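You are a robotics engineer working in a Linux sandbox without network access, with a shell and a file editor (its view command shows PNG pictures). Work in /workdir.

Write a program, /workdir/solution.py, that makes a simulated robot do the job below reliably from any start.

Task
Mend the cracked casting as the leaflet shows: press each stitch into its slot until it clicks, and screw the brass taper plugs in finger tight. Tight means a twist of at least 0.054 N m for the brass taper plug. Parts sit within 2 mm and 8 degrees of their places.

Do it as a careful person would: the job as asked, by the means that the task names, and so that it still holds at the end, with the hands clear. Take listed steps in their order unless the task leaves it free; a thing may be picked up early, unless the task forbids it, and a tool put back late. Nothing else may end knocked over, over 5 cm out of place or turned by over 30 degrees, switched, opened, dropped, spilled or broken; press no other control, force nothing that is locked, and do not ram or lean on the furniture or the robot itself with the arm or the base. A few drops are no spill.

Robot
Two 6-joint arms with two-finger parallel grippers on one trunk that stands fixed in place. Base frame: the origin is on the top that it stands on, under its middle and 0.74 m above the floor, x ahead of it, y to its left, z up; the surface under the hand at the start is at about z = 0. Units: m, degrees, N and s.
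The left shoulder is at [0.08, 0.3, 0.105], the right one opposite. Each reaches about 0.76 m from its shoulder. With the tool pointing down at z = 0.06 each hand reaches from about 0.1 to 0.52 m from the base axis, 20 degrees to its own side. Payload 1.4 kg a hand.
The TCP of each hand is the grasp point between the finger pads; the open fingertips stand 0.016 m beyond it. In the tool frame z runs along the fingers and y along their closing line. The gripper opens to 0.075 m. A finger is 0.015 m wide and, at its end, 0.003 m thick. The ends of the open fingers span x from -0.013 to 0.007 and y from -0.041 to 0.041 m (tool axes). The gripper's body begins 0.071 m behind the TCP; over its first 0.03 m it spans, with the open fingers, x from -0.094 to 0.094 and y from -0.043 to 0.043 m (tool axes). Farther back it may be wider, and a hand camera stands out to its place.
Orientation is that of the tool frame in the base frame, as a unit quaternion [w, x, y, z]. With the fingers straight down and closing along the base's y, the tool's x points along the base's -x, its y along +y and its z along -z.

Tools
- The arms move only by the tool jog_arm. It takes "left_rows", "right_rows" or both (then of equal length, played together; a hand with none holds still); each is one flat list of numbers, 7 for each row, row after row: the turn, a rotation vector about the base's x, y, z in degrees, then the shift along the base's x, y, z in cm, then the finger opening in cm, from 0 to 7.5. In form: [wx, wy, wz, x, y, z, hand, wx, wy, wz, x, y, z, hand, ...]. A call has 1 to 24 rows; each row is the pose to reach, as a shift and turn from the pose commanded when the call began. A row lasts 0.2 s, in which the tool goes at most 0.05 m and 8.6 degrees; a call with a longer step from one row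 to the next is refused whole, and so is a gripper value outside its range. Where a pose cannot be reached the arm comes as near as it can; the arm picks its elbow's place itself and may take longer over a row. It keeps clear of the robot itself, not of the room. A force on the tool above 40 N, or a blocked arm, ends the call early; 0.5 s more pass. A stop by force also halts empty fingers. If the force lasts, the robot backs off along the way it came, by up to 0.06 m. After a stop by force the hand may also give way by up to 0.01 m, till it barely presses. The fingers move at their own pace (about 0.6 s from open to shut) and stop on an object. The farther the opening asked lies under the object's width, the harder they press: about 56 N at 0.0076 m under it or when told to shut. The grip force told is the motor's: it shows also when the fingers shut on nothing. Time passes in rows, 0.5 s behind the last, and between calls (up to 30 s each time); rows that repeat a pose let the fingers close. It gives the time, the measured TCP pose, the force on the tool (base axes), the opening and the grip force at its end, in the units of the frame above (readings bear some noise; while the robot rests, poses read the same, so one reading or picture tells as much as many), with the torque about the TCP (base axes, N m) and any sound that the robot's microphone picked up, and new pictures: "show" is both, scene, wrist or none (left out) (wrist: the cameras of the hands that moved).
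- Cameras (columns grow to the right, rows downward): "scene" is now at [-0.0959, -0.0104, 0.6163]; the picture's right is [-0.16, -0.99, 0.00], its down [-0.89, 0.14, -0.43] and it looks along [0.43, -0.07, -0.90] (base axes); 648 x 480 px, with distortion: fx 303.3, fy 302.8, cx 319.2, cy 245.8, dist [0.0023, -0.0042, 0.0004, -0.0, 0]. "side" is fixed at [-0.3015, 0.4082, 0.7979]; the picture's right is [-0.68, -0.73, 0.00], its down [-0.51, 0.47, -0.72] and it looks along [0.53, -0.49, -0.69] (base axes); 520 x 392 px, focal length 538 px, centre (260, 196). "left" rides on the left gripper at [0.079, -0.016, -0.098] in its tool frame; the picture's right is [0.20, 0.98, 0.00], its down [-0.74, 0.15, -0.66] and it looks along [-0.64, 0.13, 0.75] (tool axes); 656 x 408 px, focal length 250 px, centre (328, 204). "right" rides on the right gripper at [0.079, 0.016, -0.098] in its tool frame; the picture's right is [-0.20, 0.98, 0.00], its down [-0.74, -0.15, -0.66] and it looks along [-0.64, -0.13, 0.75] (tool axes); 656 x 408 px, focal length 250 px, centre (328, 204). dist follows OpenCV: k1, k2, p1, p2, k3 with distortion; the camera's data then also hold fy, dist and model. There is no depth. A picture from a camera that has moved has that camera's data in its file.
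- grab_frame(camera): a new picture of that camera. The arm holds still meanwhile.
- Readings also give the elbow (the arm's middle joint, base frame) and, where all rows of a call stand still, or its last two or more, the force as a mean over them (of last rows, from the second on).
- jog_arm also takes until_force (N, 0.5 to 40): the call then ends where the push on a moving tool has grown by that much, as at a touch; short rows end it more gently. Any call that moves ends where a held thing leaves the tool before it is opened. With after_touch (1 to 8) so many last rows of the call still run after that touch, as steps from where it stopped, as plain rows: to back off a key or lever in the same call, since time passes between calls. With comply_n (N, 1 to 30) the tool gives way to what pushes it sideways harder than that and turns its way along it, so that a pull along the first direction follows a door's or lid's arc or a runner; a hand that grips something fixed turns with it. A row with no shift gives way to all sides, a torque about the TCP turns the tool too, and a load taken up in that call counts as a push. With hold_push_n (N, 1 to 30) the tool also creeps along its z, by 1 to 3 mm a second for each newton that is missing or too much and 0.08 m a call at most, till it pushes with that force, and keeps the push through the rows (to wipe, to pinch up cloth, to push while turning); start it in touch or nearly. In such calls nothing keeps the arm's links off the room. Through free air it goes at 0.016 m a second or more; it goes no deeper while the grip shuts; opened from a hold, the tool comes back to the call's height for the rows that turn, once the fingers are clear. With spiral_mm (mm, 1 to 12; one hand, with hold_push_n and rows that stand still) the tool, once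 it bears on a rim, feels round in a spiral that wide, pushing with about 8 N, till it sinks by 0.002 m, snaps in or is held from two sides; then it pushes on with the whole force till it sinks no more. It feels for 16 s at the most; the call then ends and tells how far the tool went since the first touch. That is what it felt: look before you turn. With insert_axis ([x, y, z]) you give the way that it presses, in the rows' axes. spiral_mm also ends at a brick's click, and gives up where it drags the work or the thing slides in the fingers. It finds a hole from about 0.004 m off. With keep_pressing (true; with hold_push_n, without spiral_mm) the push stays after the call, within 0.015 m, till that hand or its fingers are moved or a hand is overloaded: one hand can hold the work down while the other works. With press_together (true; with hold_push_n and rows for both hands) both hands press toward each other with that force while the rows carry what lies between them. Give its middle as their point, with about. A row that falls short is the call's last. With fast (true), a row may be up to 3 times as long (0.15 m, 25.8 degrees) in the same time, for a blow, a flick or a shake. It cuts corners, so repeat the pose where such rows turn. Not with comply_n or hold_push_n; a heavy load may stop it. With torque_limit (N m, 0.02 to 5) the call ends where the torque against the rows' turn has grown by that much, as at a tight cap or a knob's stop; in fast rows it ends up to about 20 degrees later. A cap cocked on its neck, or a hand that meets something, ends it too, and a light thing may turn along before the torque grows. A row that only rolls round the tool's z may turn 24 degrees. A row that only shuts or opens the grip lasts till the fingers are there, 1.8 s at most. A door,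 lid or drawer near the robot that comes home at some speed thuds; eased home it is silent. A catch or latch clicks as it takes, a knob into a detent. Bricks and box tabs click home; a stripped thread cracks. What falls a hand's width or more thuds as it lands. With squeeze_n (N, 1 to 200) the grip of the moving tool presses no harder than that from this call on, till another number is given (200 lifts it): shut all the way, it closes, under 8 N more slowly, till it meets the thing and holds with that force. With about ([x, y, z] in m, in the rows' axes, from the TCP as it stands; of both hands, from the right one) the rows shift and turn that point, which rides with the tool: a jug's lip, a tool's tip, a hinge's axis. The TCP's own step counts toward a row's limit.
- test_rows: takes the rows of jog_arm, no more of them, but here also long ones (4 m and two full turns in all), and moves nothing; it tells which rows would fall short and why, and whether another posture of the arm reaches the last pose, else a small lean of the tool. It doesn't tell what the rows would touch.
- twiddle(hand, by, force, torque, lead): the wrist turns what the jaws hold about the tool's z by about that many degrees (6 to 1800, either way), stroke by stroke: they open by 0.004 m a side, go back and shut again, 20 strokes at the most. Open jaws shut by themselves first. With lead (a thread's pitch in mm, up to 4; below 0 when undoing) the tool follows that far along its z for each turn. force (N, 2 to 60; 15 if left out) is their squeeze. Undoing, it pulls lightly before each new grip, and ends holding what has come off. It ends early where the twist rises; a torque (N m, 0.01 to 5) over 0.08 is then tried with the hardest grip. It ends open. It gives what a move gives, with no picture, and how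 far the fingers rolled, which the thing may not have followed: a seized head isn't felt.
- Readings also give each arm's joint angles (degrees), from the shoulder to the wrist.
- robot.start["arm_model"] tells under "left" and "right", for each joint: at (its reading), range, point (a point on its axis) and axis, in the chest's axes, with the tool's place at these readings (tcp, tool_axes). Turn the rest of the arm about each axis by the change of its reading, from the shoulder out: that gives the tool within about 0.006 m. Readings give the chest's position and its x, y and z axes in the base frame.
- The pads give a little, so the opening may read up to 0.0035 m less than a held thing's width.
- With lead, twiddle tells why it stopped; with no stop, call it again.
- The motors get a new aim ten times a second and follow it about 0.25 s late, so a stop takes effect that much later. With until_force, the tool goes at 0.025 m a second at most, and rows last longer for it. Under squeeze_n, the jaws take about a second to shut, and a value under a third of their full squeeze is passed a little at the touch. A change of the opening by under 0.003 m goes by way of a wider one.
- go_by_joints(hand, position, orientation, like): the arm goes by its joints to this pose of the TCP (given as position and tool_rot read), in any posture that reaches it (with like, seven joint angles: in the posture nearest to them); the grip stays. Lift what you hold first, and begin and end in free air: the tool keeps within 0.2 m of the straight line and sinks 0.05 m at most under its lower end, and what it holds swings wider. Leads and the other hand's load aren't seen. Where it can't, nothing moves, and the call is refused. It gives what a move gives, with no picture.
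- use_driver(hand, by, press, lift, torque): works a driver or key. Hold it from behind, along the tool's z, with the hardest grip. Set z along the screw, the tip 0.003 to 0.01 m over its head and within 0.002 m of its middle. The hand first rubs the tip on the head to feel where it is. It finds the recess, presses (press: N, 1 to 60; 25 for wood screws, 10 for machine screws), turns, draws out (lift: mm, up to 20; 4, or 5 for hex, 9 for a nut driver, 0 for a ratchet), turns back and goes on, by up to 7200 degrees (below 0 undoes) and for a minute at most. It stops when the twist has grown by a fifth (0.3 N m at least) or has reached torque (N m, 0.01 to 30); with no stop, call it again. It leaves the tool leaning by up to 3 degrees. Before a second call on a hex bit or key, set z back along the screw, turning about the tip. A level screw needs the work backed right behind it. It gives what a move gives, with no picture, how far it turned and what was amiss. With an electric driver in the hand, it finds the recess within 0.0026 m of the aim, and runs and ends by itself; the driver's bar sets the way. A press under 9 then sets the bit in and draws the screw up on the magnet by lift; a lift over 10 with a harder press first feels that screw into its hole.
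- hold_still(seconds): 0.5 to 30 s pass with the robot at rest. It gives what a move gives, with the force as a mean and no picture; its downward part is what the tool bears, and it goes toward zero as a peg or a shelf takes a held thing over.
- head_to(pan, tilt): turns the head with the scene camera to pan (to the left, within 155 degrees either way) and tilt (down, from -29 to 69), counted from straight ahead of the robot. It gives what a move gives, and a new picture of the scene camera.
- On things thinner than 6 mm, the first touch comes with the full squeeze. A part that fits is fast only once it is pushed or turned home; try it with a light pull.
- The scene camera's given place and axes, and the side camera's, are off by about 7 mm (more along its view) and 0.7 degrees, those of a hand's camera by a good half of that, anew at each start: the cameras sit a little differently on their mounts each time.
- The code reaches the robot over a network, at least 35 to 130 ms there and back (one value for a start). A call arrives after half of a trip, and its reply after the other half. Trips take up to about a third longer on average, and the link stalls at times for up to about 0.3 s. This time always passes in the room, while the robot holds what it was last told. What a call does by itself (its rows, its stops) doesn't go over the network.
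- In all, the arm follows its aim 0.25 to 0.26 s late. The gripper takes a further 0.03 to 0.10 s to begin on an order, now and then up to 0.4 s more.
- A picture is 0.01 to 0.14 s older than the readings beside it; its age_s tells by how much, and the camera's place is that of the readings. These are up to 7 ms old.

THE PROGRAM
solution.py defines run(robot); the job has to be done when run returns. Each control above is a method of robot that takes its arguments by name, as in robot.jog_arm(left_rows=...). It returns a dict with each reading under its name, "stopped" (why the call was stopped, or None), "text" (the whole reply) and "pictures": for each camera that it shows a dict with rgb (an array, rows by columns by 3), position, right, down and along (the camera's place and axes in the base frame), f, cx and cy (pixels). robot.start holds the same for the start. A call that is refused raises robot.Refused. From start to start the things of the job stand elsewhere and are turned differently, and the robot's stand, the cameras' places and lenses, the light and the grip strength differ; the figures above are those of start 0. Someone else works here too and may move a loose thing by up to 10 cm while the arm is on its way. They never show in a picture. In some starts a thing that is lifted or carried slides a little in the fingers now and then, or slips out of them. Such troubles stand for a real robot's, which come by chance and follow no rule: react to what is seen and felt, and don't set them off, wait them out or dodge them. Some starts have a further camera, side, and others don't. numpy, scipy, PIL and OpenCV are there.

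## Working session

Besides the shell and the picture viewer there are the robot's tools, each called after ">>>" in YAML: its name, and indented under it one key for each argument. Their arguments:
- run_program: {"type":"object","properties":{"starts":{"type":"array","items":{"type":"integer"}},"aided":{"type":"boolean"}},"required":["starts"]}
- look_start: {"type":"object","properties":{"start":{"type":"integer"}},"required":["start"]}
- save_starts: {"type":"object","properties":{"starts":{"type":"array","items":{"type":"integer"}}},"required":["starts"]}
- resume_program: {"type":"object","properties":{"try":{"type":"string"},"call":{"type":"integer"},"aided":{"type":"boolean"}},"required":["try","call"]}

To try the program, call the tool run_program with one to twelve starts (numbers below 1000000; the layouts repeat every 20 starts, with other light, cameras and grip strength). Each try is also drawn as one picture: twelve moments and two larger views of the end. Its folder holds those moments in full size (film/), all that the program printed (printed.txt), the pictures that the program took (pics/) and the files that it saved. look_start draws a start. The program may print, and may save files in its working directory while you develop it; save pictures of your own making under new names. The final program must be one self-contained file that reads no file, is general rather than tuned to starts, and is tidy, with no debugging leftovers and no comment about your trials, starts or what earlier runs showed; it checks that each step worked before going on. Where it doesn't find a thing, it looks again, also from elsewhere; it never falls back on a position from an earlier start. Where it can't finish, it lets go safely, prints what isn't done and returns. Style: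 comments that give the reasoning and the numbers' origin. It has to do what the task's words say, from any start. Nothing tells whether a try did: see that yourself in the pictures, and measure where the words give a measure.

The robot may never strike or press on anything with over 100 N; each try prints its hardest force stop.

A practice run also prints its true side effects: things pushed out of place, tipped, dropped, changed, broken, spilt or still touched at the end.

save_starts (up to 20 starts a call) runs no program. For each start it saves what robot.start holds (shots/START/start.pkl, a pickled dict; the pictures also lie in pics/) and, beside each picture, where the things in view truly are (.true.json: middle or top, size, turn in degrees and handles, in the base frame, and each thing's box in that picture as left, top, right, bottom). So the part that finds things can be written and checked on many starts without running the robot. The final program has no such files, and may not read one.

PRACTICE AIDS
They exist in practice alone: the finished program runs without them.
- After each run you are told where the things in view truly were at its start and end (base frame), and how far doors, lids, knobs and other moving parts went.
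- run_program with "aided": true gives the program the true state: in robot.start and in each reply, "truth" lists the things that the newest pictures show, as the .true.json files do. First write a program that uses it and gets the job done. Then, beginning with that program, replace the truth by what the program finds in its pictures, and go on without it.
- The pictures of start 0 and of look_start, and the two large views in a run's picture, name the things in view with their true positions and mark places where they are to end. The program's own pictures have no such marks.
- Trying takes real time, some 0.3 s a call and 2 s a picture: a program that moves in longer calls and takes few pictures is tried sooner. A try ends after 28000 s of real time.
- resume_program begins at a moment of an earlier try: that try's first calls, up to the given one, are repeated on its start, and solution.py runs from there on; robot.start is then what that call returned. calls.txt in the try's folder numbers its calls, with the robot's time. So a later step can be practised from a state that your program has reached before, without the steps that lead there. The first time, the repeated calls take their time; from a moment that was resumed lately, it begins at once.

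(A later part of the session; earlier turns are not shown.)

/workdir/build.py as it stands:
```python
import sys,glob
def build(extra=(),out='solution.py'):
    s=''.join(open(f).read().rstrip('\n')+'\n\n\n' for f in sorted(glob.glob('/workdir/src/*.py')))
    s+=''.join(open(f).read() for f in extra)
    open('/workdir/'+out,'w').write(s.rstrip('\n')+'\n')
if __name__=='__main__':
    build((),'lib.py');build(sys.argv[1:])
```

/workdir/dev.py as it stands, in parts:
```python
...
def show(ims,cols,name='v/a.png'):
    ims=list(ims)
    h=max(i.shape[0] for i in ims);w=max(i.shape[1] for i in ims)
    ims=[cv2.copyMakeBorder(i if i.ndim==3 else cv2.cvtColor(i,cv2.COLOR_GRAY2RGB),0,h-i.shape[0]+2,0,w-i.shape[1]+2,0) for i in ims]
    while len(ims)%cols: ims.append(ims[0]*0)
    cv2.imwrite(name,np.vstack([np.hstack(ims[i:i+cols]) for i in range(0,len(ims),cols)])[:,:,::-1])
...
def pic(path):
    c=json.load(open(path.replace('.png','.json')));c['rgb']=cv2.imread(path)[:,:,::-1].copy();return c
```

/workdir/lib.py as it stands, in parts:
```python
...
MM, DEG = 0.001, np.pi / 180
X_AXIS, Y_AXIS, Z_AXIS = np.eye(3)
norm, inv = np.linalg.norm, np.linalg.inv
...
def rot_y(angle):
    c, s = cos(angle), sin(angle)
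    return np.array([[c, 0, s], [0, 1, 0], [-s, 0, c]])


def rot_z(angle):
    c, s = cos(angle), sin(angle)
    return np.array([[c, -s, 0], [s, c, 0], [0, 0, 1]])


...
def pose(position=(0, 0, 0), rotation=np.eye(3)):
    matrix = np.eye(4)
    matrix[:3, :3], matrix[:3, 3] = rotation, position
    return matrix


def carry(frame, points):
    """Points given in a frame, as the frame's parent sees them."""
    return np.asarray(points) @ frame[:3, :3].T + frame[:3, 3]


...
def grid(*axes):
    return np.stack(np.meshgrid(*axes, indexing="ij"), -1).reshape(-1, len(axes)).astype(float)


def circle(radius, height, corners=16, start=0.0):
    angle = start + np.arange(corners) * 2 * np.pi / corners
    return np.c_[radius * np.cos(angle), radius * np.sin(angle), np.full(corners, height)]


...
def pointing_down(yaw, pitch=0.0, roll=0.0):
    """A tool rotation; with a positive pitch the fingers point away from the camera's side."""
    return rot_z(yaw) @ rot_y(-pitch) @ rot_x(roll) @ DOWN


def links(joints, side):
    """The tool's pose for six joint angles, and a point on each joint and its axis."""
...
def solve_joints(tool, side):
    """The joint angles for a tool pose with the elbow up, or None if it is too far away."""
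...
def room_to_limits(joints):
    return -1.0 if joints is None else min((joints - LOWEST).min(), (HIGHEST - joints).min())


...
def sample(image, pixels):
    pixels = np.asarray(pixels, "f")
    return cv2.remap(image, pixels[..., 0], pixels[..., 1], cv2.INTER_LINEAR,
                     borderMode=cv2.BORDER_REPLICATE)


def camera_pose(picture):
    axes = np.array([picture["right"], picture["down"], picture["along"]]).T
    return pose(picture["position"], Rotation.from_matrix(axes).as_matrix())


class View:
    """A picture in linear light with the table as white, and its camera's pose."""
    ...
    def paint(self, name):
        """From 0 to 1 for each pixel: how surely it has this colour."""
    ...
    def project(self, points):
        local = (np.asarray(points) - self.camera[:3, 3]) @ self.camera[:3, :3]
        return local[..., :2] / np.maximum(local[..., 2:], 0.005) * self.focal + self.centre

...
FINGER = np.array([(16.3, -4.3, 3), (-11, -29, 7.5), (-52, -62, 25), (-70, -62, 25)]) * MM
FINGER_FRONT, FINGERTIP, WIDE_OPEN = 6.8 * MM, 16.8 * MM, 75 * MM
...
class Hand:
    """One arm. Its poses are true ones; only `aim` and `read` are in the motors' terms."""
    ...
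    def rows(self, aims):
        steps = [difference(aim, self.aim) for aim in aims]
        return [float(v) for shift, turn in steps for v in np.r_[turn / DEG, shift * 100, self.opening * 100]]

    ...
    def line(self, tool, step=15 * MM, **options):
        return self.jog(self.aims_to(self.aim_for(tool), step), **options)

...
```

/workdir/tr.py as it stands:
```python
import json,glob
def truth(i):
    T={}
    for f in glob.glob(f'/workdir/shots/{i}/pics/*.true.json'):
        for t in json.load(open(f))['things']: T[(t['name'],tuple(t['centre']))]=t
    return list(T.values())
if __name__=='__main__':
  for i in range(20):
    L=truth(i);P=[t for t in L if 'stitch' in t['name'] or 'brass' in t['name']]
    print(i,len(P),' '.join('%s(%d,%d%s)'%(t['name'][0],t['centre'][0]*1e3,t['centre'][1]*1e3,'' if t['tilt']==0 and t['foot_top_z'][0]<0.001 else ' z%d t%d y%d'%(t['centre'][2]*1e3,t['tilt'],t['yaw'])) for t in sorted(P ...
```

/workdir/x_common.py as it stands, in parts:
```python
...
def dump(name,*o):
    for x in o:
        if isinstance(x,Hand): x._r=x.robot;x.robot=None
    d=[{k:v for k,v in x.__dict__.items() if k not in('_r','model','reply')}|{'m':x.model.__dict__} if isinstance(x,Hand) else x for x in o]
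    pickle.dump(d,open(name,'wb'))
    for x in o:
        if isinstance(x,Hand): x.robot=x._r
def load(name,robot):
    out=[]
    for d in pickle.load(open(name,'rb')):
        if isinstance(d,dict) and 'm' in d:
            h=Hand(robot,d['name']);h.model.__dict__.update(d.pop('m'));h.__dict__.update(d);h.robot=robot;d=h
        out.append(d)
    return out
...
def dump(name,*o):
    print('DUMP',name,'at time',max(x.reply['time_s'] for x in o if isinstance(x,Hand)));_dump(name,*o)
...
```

View /workdir/v/a.png

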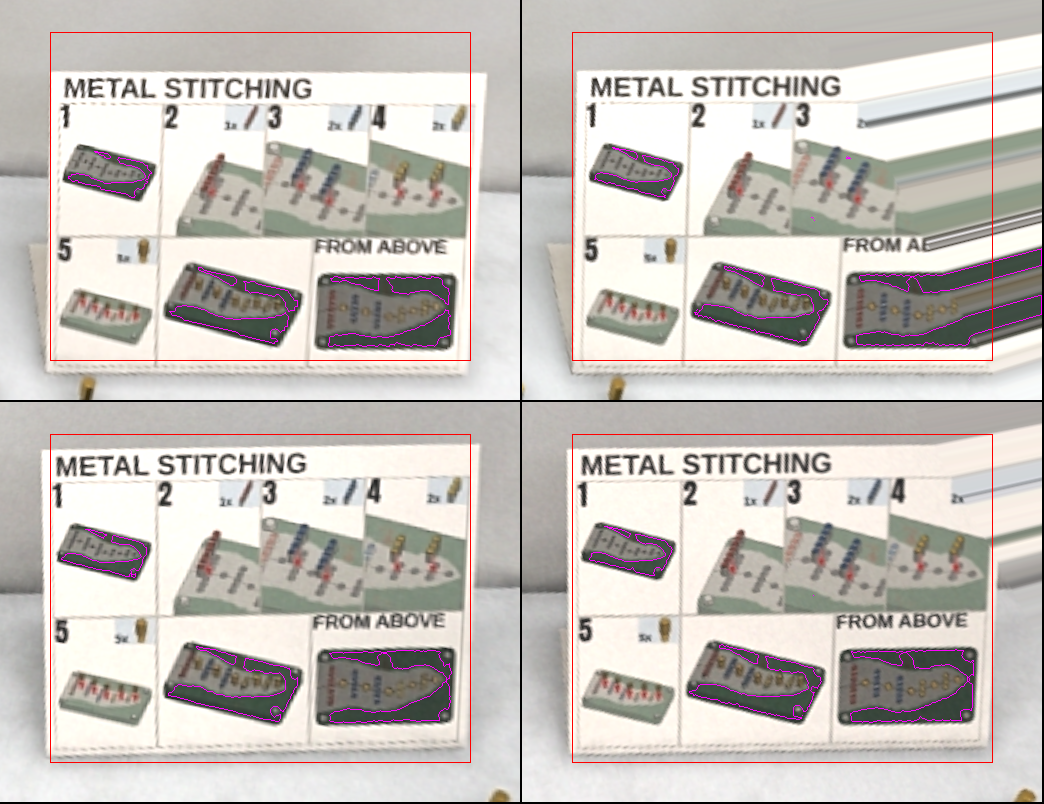

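```bash
cd /workdir && cat > t16.py <<'E'
from lib import *
from dev import show,pic
from tr import truth
ims=[]
for i,f in ((1,'runs/016_start1/pics/004_scene.png'),(19,'runs/016_start19/pics/004_scene.png'),(0,'shots/0/pics/000_scene.png'),(3,'shots/3/pics/000_scene.png'),(9,'shots/9/pics/000_scene.png'),(15,'shots/15/pics/000_scene.png')):
    t=[t for t in truth(i) if 'leaflet' in t['name']][0]
    F=pose([t['centre'][0],t['centre'][1],0],rot_z((t['yaw']+90)*DEG))@pose([-0.097,0,0],rot_y(27*DEG))
    p=pic(f);v=View(p,camera_pose(p))
    P=grid([0],np.arange(260,-260,-1)*MM,np.arange(340,-40,-1)*MM).reshape(520,380,3).transpose(1,0,2)
    px=v.project(carry(F,P));im=(np.sqrt(sample(v.light,px).clip(0,1.3)/1.3)*255).astype('u1')
    g=cv2.morphologyEx((sample(v.paint('dark'),px)>0.5).astype('u1'),cv2.MORPH_OPEN,np.ones((9,9)))
    c,_=cv2.findContours(g,cv2.RETR_EXTERNAL,cv2.CHAIN_APPROX_SIMPLE);cv2.drawContours(im,c,-1,(255,0,255),1)
    cv2.rectangle(im,(50,340-297),(470,340),(255,0,0),1);ims.append(im)
    if i in(1,19):
      for k in c:
        if cv2.contourArea(k)>1500: print(i,([260,340]-cv2.boxPoints(cv2.minAreaRect(k))).round().tolist())
show(ims,3)
E
python3 t16.py
```

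```text
1 [[-51.0, 90.0], [-190.0, 90.0], [-190.0, 12.0], [-51.0, 12.0]]
1 [[103.0, 44.0], [86.0, 105.0], [-41.0, 71.0], [-24.0, 10.0]]
1 [[-92.0, 155.0], [-190.0, 157.0], [-190.0, 128.0], [-93.0, 126.0]]
1 [[9.0, 178.0], [-5.0, 222.0], [-96.0, 194.0], [-83.0, 150.0]]
1 [[204.0, 182.0], [193.0, 222.0], [111.0, 199.0], [122.0, 159.0]]
1 [[-83.0, 189.0], [-92.0, 222.0], [-195.0, 194.0], [-185.0, 161.0]]
19 [[202.0, 56.0], [193.0, 95.0], [109.0, 76.0], [118.0, 37.0]]
19 [[-51.0, 116.0], [-187.0, 119.0], [-189.0, 41.0], [-53.0, 38.0]]
19 [[102.0, 67.0], [86.0, 128.0], [-41.0, 97.0], [-25.0, 35.0]]
19 [[-91.0, 182.0], [-189.0, 186.0], [-190.0, 156.0], [-92.0, 152.0]]
19 [[205.0, 202.0], [195.0, 243.0], [112.0, 222.0], [122.0, 181.0]]
19 [[8.0, 202.0], [-6.0, 247.0], [-97.0, 220.0], [-84.0, 175.0]]
19 [[-84.0, 216.0], [-92.0, 248.0], [-194.0, 223.0], [-186.0, 190.0]]
```

View /workdir/v/a.png

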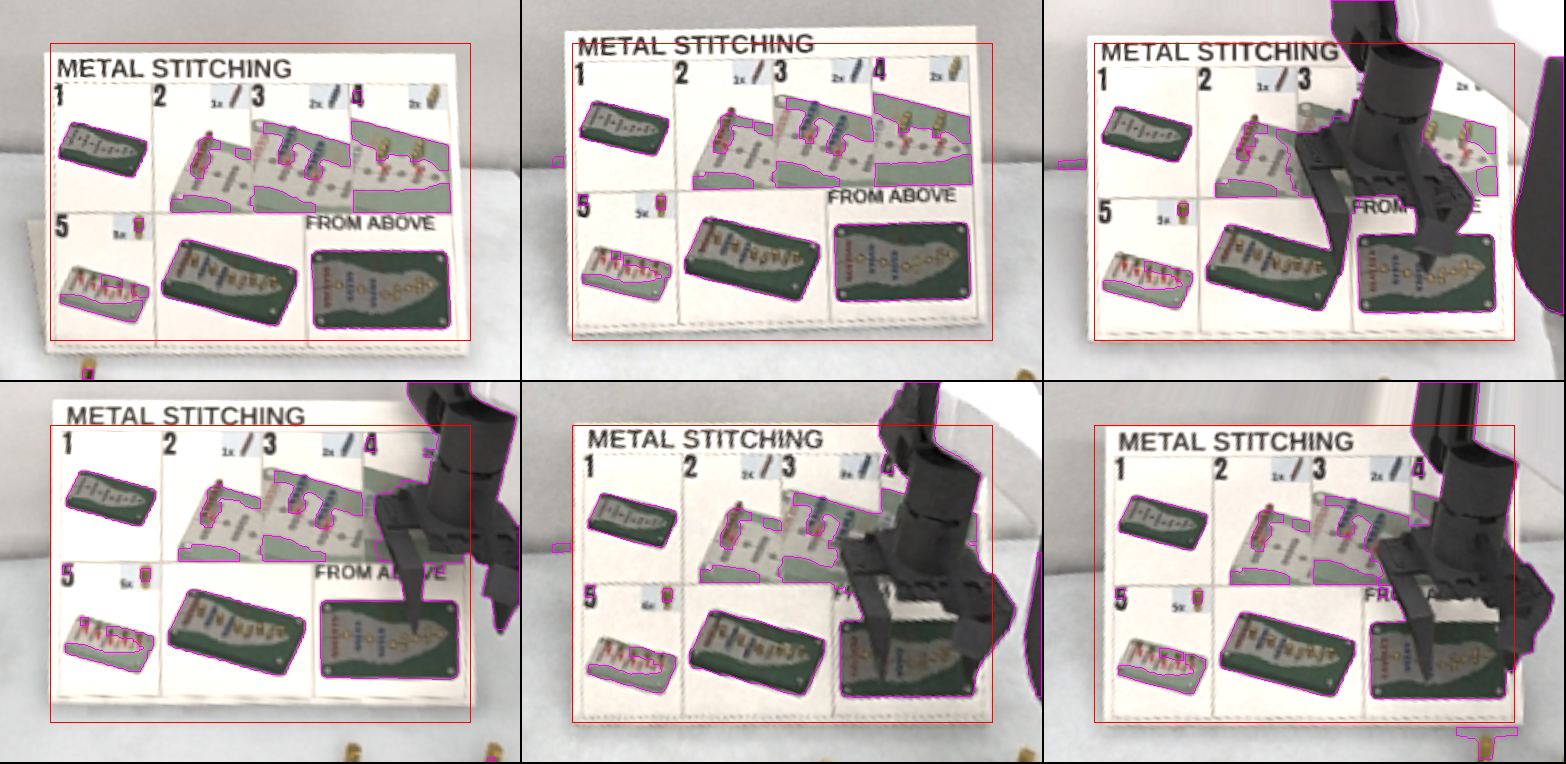

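```bash
cd /workdir && grep -n "hidden\|sigma\|spread" e4.py e5.py | cut -c1-220 | head -30; python3 - <<'E'
import pickle
s=pickle.load(open('/workdir/shots/0/start.pkl','rb'));print([k for k in s]);print(s['text'][-600:])
E
grep -n "test_rows" -r runs/*/printed.txt runs/*/solution.py | head -3
```

```text
e4.py:6:        v=h.look();f=fit_pose([(v,mouths(rest))],casting,spread(10,3),(8,5,3,2,2))
e4.py:7:        T=casting@inv(f.frame)@h.where();return offset(T@held,S)/spread(1,1),f
e5.py:10:        s,f=slide(v,shape,P,15);f=fit_pose([(v,shape)],P,spread((10,10,1),(0.5,0.5,10)),start=f)
e5.py:16:    f=fit_pose([(v,shape)],h.where()@held,spread((2,1,1),(1,3,1)));print(f.matched,f.in_sight,pv(held),pv(inv(h.where())@f.frame))
e5.py:21:        v=h.look();f=fit_pose([(v,mouths(rest))],casting,spread(10,3),(8,5,3,2,2))
e5.py:22:        T=casting@inv(f.frame)@h.where();return offset(T@held,S)/spread(1,1),f
['stopped', 'text', 'time_s', 'left_position', 'left_tool_rot', 'left_force', 'left_moment', 'left_finger_gap', 'left_gripper_force', 'left_joint angles', 'left_elbow', 'right_position', 'right_tool_rot', 'right_force', 'right_moment', 'right_finger_gap', 'right_gripper_force', 'right_joint angles', 'right_elbow', 'chest position', 'chest axes', 'head pan, tilt', 'pictures', 'arm_model']
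]
left_moment: [-0.03, 0.0, -0.03]
left_finger_gap: 0.075
left_gripper_force: 0.1
left_joint angles: [0.2, 24.8, 0.0, 72.9, 81.8, 89.5, 0.7]
left_elbow: [0.191, 0.299, 0.3449]
right_position: [0.3993, -0.297, 0.1305]
right_tool_rot: [0.004, 0.004, 1.0, 0.003]
right_force: [-0.3, 1.1, -0.2]
right_moment: [0.04, -0.01, 0.02]
right_finger_gap: 0.075
right_gripper_force: 0.0
right_joint angles: [0.2, 24.8, 0.0, 72.9, 81.9, 89.6, 0.7]
right_elbow: [0.1911, -0.2989, 0.3452]
chest position: [-0.0, 0.0, 0.105]
chest axes: [[1.0, 0.0, 0.0], [0.0, 1.0, 0.0], [0.0, 0.0, 1.0]]
head pan, tilt: [-9.2, 64.4]
runs/002_start0/solution.py:48:    r=robot.test_rows(right_rows=[0,0,0,0,70,-10,7.5]);print(r['text'],list(r))
```

```bash
cd /workdir && cat > e9.py <<'E'
def run(robot):
    h=Hand(robot,'right');rng=np.random.default_rng(int(abs(robot.start['pictures']['scene']['position'][0])*1e5));out=[]
    q0=h.joints
    while len(out)<220:
        c=np.array([0.06,-0.3]) if rng.random()<0.6 else np.zeros(2)
        a=rng.uniform(-80,80)*DEG;r=rng.uniform(0.06,0.17)
        T=pose([c[0]+r*cos(a),c[1]+r*sin(a),rng.choice([0.025,0.06])],pointing_down(rng.uniform(-np.pi,np.pi),rng.choice([0,0,15,-15,30,-30,45])*DEG))
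        q=solve_joints(T,-1)
        if room_to_limits(q)<2*DEG: continue
        aims=[links(q0+(q-q0)*k/8,-1)[0] for k in range(1,9)];h.opening=0.025
        try: rep=robot.test_rows(right_rows=h.rows(aims))
        except robot.Refused as e: out.append((T,q,'REF '+str(e)));continue
        out.append((T,q,rep['text']))
    pickle.dump(out,open('probe.pkl','wb'))
E
python3 build.py x_common.py e9.py
```

```text
(no output)
```

>>> run_program:
  starts: [0]
  aided: true

```text
start 0: the program ran to its end; ended at 26 s after 220 calls; force stops 0; side effects: none; picture: runs/017_start0/film.png
truly, at the start (base frame, m): long stitch middle [0.337, 0.109, 0.009], turned 74.0 degrees; brass taper plug middle [0.334, -0.074, 0.018], turned -69.0 degrees; medium stitch middle [0.127, 0.045, 0.009], turned 54.0 degrees; brass taper plug middle [0.345, -0.296, 0.018], turned 179.0 degrees; medium stitch middle [0.197, -0.04, 0.009], turned -113.0 degrees; brass taper plug middle [0.327, -0.477, 0.018], turned 16.0 degrees; short stitch middle [0.259, 0.193, 0.009], turned -168.0 degrees; brass taper plug middle [0.161, -0.255, 0.006], turned 3.0 degrees; short stitch middle [0.184, 0.214, 0.009], turned -42.0 degrees; brass taper plug middle [0.125, -0.222, 0.018], turned -97.0 degrees; leaflet middle [0.514, -0.246, 0.133], turned -91.0 degrees; yellow plug middle [0.285, 0.337, 0.006], turned 179.0 degrees; winding tester middle [0.41, 0.455, 0.055], turned -90.0 degrees; black plug middle [0.253, 0.281, 0.006], turned 179.0 degrees; blue plug middle [0.221, 0.337, 0.006], turned 179.0 degrees; drilled block middle [0.24, -0.42, 0.011], turned -90.0 degrees
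truly, at the end (base frame, m): long stitch middle [0.337, 0.109, 0.009], turned 74.0 degrees; brass taper plug middle [0.334, -0.074, 0.018], turned -69.0 degrees; medium stitch middle [0.127, 0.045, 0.009], turned 54.0 degrees; brass taper plug middle [0.345, -0.296, 0.018], turned 179.0 degrees; medium stitch middle [0.197, -0.04, 0.009], turned -113.0 degrees; brass taper plug middle [0.327, -0.477, 0.018], turned 16.0 degrees; short stitch middle [0.259, 0.193, 0.009], turned -168.0 degrees; brass taper plug middle [0.161, -0.255, 0.006], turned 3.0 degrees; short stitch middle [0.184, 0.214, 0.009], turned -42.0 degrees; brass taper plug middle [0.125, -0.222, 0.018], turned -97.0 degrees; leaflet middle [0.514, -0.246, 0.133], turned -91.0 degrees; yellow plug middle [0.285, 0.337, 0.006], turned 179.0 degrees; winding tester middle [0.41, 0.455, 0.055], turned -90.0 degrees; black plug middle [0.253, 0.281, 0.006], turned 179.0 degrees; blue plug middle [0.221, 0.337, 0.006], turned 179.0 degrees; drilled block middle [0.24, -0.42, 0.011], turned -90.0 degrees
```

```bash
cd /workdir && cat > t17.py <<'E'
from lib import *
import pickle,re,collections
np.set_printoptions(precision=0,suppress=True,linewidth=170)
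o=pickle.load(open('runs/017_start0/probe.pkl','rb'))
C=collections.Counter(re.sub(r'[-\d.]+','#',t)[:330] for T,q,t in o)
for k,v in C.most_common(7): print(v,k)
E
python3 t17.py
```

```text
81 every row is in reach
52 right hand would fall short: row # (row #: the arm would meet the robot's body; short by # m and # degrees; no clear posture reaches the last pose from here; it does with the tool turned by [#, #, #] degrees about the base axes)
39 right hand would fall short: row #, # (row #: the arm would meet the robot's body; short by # m and # degrees; no clear posture reaches the last pose from here)
21 right hand would fall short: row # (row #: the arm would meet the robot's body; short by # m and # degrees; no clear posture reaches the last pose from here)
16 right hand would fall short: row #, # (row #: the arm would meet the robot's body; short by # m and # degrees; no clear posture reaches the last pose from here; it does with the tool turned by [#, #, #] degrees about the base axes)
6 right hand would fall short: row #, #, # (row #: the arm would meet the robot's body; short by # m and # degrees; no clear posture reaches the last pose from here)
1 right hand would fall short: row # (row #: joint # at its end (# is at the shoulder); short by # m and # degrees; another posture of the arm reaches the last pose)
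```

```bash
cd /workdir && cat > t17.py <<'E'
from lib import *
import pickle,re,collections
import matplotlib;matplotlib.use('Agg');import matplotlib.pyplot as plt
E
python3 t17.py 2>&1 | tail -1; cat > t17.py <<'E'
from lib import *
import pickle,re,collections
np.set_printoptions(precision=0,suppress=True,linewidth=170)
o=pickle.load(open('runs/017_start0/probe.pkl','rb'))
im=np.full((900,1300,3),255,'u1')
for T,q,t in o:
    ok='every row' in t;p=T[:3,3]/MM;base=p[1]<-150 and np.hypot(p[0]-60,p[1]+300)<171
    c=np.array([60,-300]) if base else np.zeros(2);f=lambda P:(int((900 if base else 350)-(P[1]-c[1])*1.7),int((420 if p[2]<40 else 860)-(P[0]-c[0])*2.0))
    col=(0,160,0) if ok else (0,0,255)
    cv2.circle(im,f(p),4,col,-1);cv2.line(im,f(p),f(carry(T,[0,0,-0.04])/MM),col,2);cv2.line(im,f(p),f(carry(T,[0.012,0,0])/MM),(0,0,0),1)
for x in (350,900):
  for y in (420,860):
    for r in (50,100,150): cv2.ellipse(im,(x,y),(int(r*1.7),r*2),0,180,360,(200,200,200),1)
cv2.imwrite('v/a.png',im)
E
python3 t17.py
```

```text
ModuleNotFoundError: No module named 'matplotlib'
```

View /workdir/v/a.png

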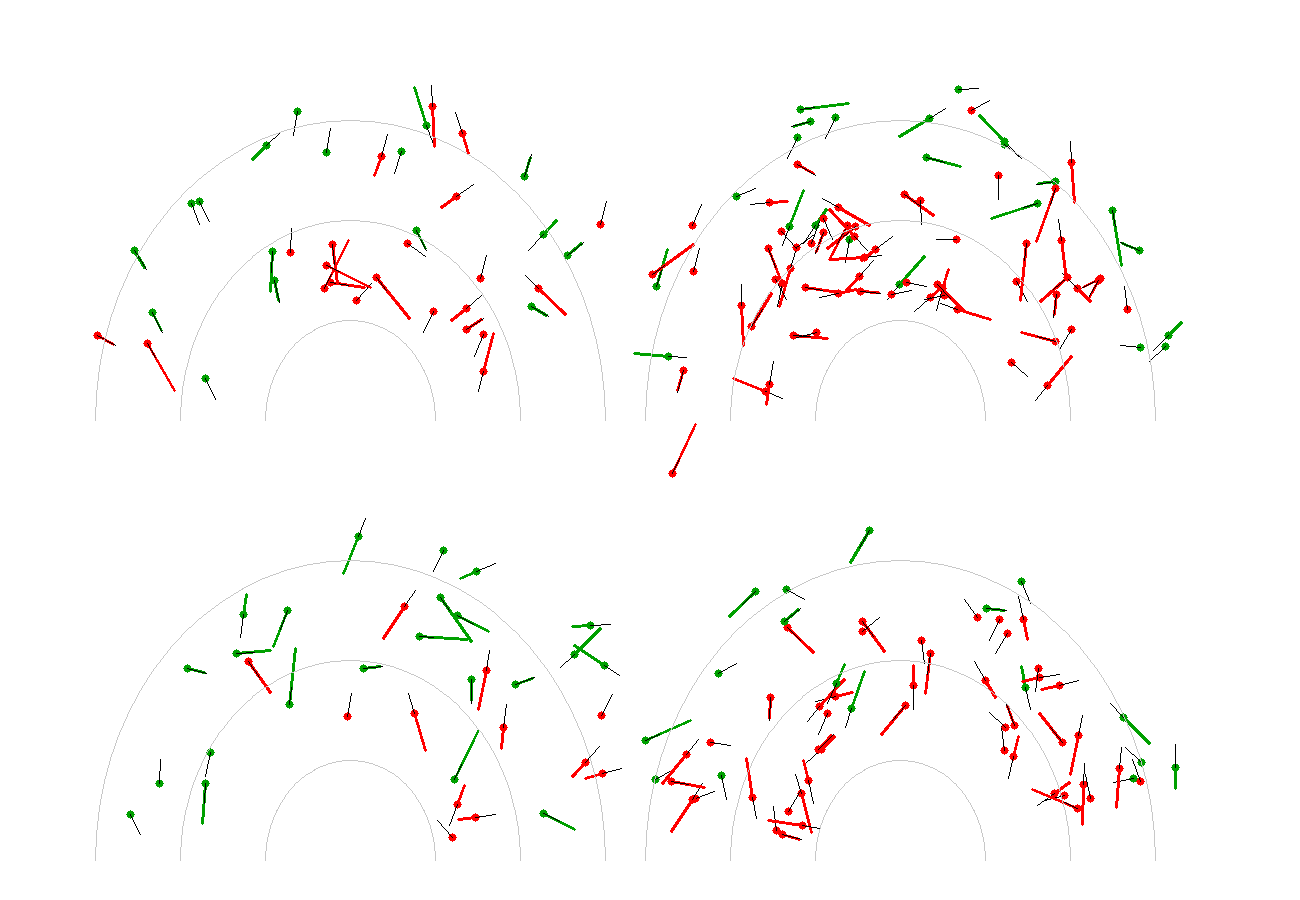

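```bash
cd /workdir && cat > src/g_bench.py <<'E'
# ---------------------------------------------------------------- what is on the bench, and what may not touch

Box = namedtuple("Box", "frame half")


def box_between(frame, low, high):
    low, high = np.array(low), np.array(high)
    return Box(frame @ pose((low + high) / 2), (high - low) / 2)


def corners(box):
    return carry(box.frame, grid([-1, 1], [-1, 1], [-1, 1]) * box.half)


def distances(points, boxes):
    """How far each point lies outside the nearest box (below 0: inside)."""
    nearest = np.ones(len(points))
    for frame, half in boxes:
        beyond = np.abs((points - frame[:3, 3]) @ frame[:3, :3]) - half
        nearest = np.minimum(nearest, norm(beyond.clip(0), axis=1) + beyond.max(1).clip(None, 0))
    return nearest


def distance_to_rod(points, start, end):
    share = ((points - start) @ (end - start) / norm(end - start) ** 2).clip(0, 1)
    return norm(points - start - share[:, None] * (end - start), axis=1).min()


def finger_points():
    """Points on the finger at +y when shut, closer together towards its tip."""
    points = []
    for z in np.array([16.8, 12, 7, 2, -4, -11, -20, -30, -41, -52]) * MM:
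        back, thick = (np.interp(-z, -FINGER[:, 0], FINGER[:, k]) for k in (1, 2))
        points.append(grid(np.linspace(back, FINGER_FRONT, int((FINGER_FRONT - back) / (8 * MM)) + 2), [0, thick], [z]))
    return np.concatenate(points)


# The body's lowest corners (motor, rail, camera) are where it meets a flat surface when tilted.
FINGER_POINTS = finger_points()
BODY_POINTS = np.r_[grid(np.linspace(-95, -20, 5), [-40, -20, 0, 20, 40], [-52]),
                    grid([-45, -20, 7], [-65, -40, -20, 0, 20, 40, 65], [-60]),
                    grid([45, 65, 86], [-40, -20, 0, 20, 40], [-88]),
                    grid([-95, 94], [-40, 0, 40], [-125]), grid([-45, 7], [-65, 65], [-100])] * MM


def hand_points(gap):
    finger = FINGER_POINTS + Y_AXIS * gap / 2
    return np.r_[finger, finger * [1, -1, 1]], BODY_POINTS
E
python3 build.py; cat > t17.py <<'E'
from lib import *
import pickle,re
o=pickle.load(open('runs/017_start0/probe.pkl','rb'))
D=[]
for T,q,t in o:
    if 'at its end' in t: continue
    f,b=hand_points(0.025);_,pl,_=links(q,-1);F=carry(T,f);B=carry(T,b);A=np.r_[F,B]
    mast=np.hypot(*T[:2,3])<0.171
    base=(np.array([.06,-.3,0]),np.array([.06,-.3,.12]))
    D.append((('row' in t and not re.search(r'row [\d, ]*8',t.split('(')[0])),mast,distance_to_rod(A,np.zeros(3),Z_AXIS),distance_to_rod(pl[3:5],np.zeros(3),Z_AXIS),distance_to_rod(F,*base),distance_to_rod(B,*base),distance_to_rod(B,pl[1],pl[2]),distance_to_rod(pl[3:5],pl[1],pl[2])))
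D=np.array(D,float)
def tab(m,x,name):
    i=np.argsort(x[m]);print(name,' '.join('%d%s'%(a*1e3,'+' if k else '-') for a,k in zip(x[m][i],D[m,0][i])))
m=D[:,1]>0
tab(m,D[:,2],'mast')
tab(~m,D[:,5],'base')
tab(~m&(D[:,5]>0.06),D[:,6],'upper')
E
python3 t17.py
```

```text
mast 0- 2- 3- 4- 5- 5- 6- 6- 6- 7- 7- 8+ 8- 9+ 10- 11- 12- 13- 14- 17- 17- 18- 19- 22+ 22- 23- 23+ 24+ 25+ 26- 29+ 30- 31+ 31- 32- 32- 33+ 33+ 34+ 34+ 36+ 37+ 42+ 42+ 43+ 44+ 45+ 46+ 46+ 49+ 49+ 53+ 55+ 57+ 60+ 65+ 65- 66+ 67+ 69+ 71+ 72+ 72+ 72+ 73+ 86+ 106+ 119- 136+
base 4- 4- 4- 4- 5- 5- 5+ 6- 6- 7- 9- 9- 9- 9- 10- 10- 10- 11- 11- 12- 12- 13- 13- 14- 14- 15- 16- 16- 16- 17- 17- 18- 18- 18- 20- 20- 20- 21- 22- 22- 23- 23- 23- 24- 25- 25- 25- 26- 26- 26- 27- 29- 29- 30- 30+ 32- 32- 33- 33- 36+ 36- 36- 36- 38- 40- 40- 40- 41- 41- 42- 42- 42- 42- 42- 43- 43- 43- 43- 45- 46- 47- 48- 49- 50- 51- 51- 51- 52- 52+ 54- 55- 55- 55- 57- 57+ 57+ 58- 59- 60+ 61+ 61+ 62+ 65- 65+ 66+ 66+ 66- 67+ 68+ 68+ 69+ 69- 69+ 70+ 70+ 71- 71- 72+ 73- 74+ 77- 78+ 80+ 81- 81- 84+ 85+ 85+ 87+ 88- 89- 90+ 91+ 91- 92+ 92+ 92+ 93+ 95+ 95- 98+ 98+ 106+ 106+ 109+ 109+ 133+
upper 17+ 17- 33- 44+ 46+ 47+ 47+ 48- 48+ 49+ 50+ 50+ 52+ 53- 54+ 55+ 55- 55+ 55+ 55+ 56- 59+ 59+ 60- 62+ 64- 65- 65- 68+ 68+ 69+ 71- 71+ 72+ 73+ 73+ 74+ 74+ 75- 75- 75+ 77+ 78+ 78+ 79+ 79+ 81+ 85+ 86+
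```

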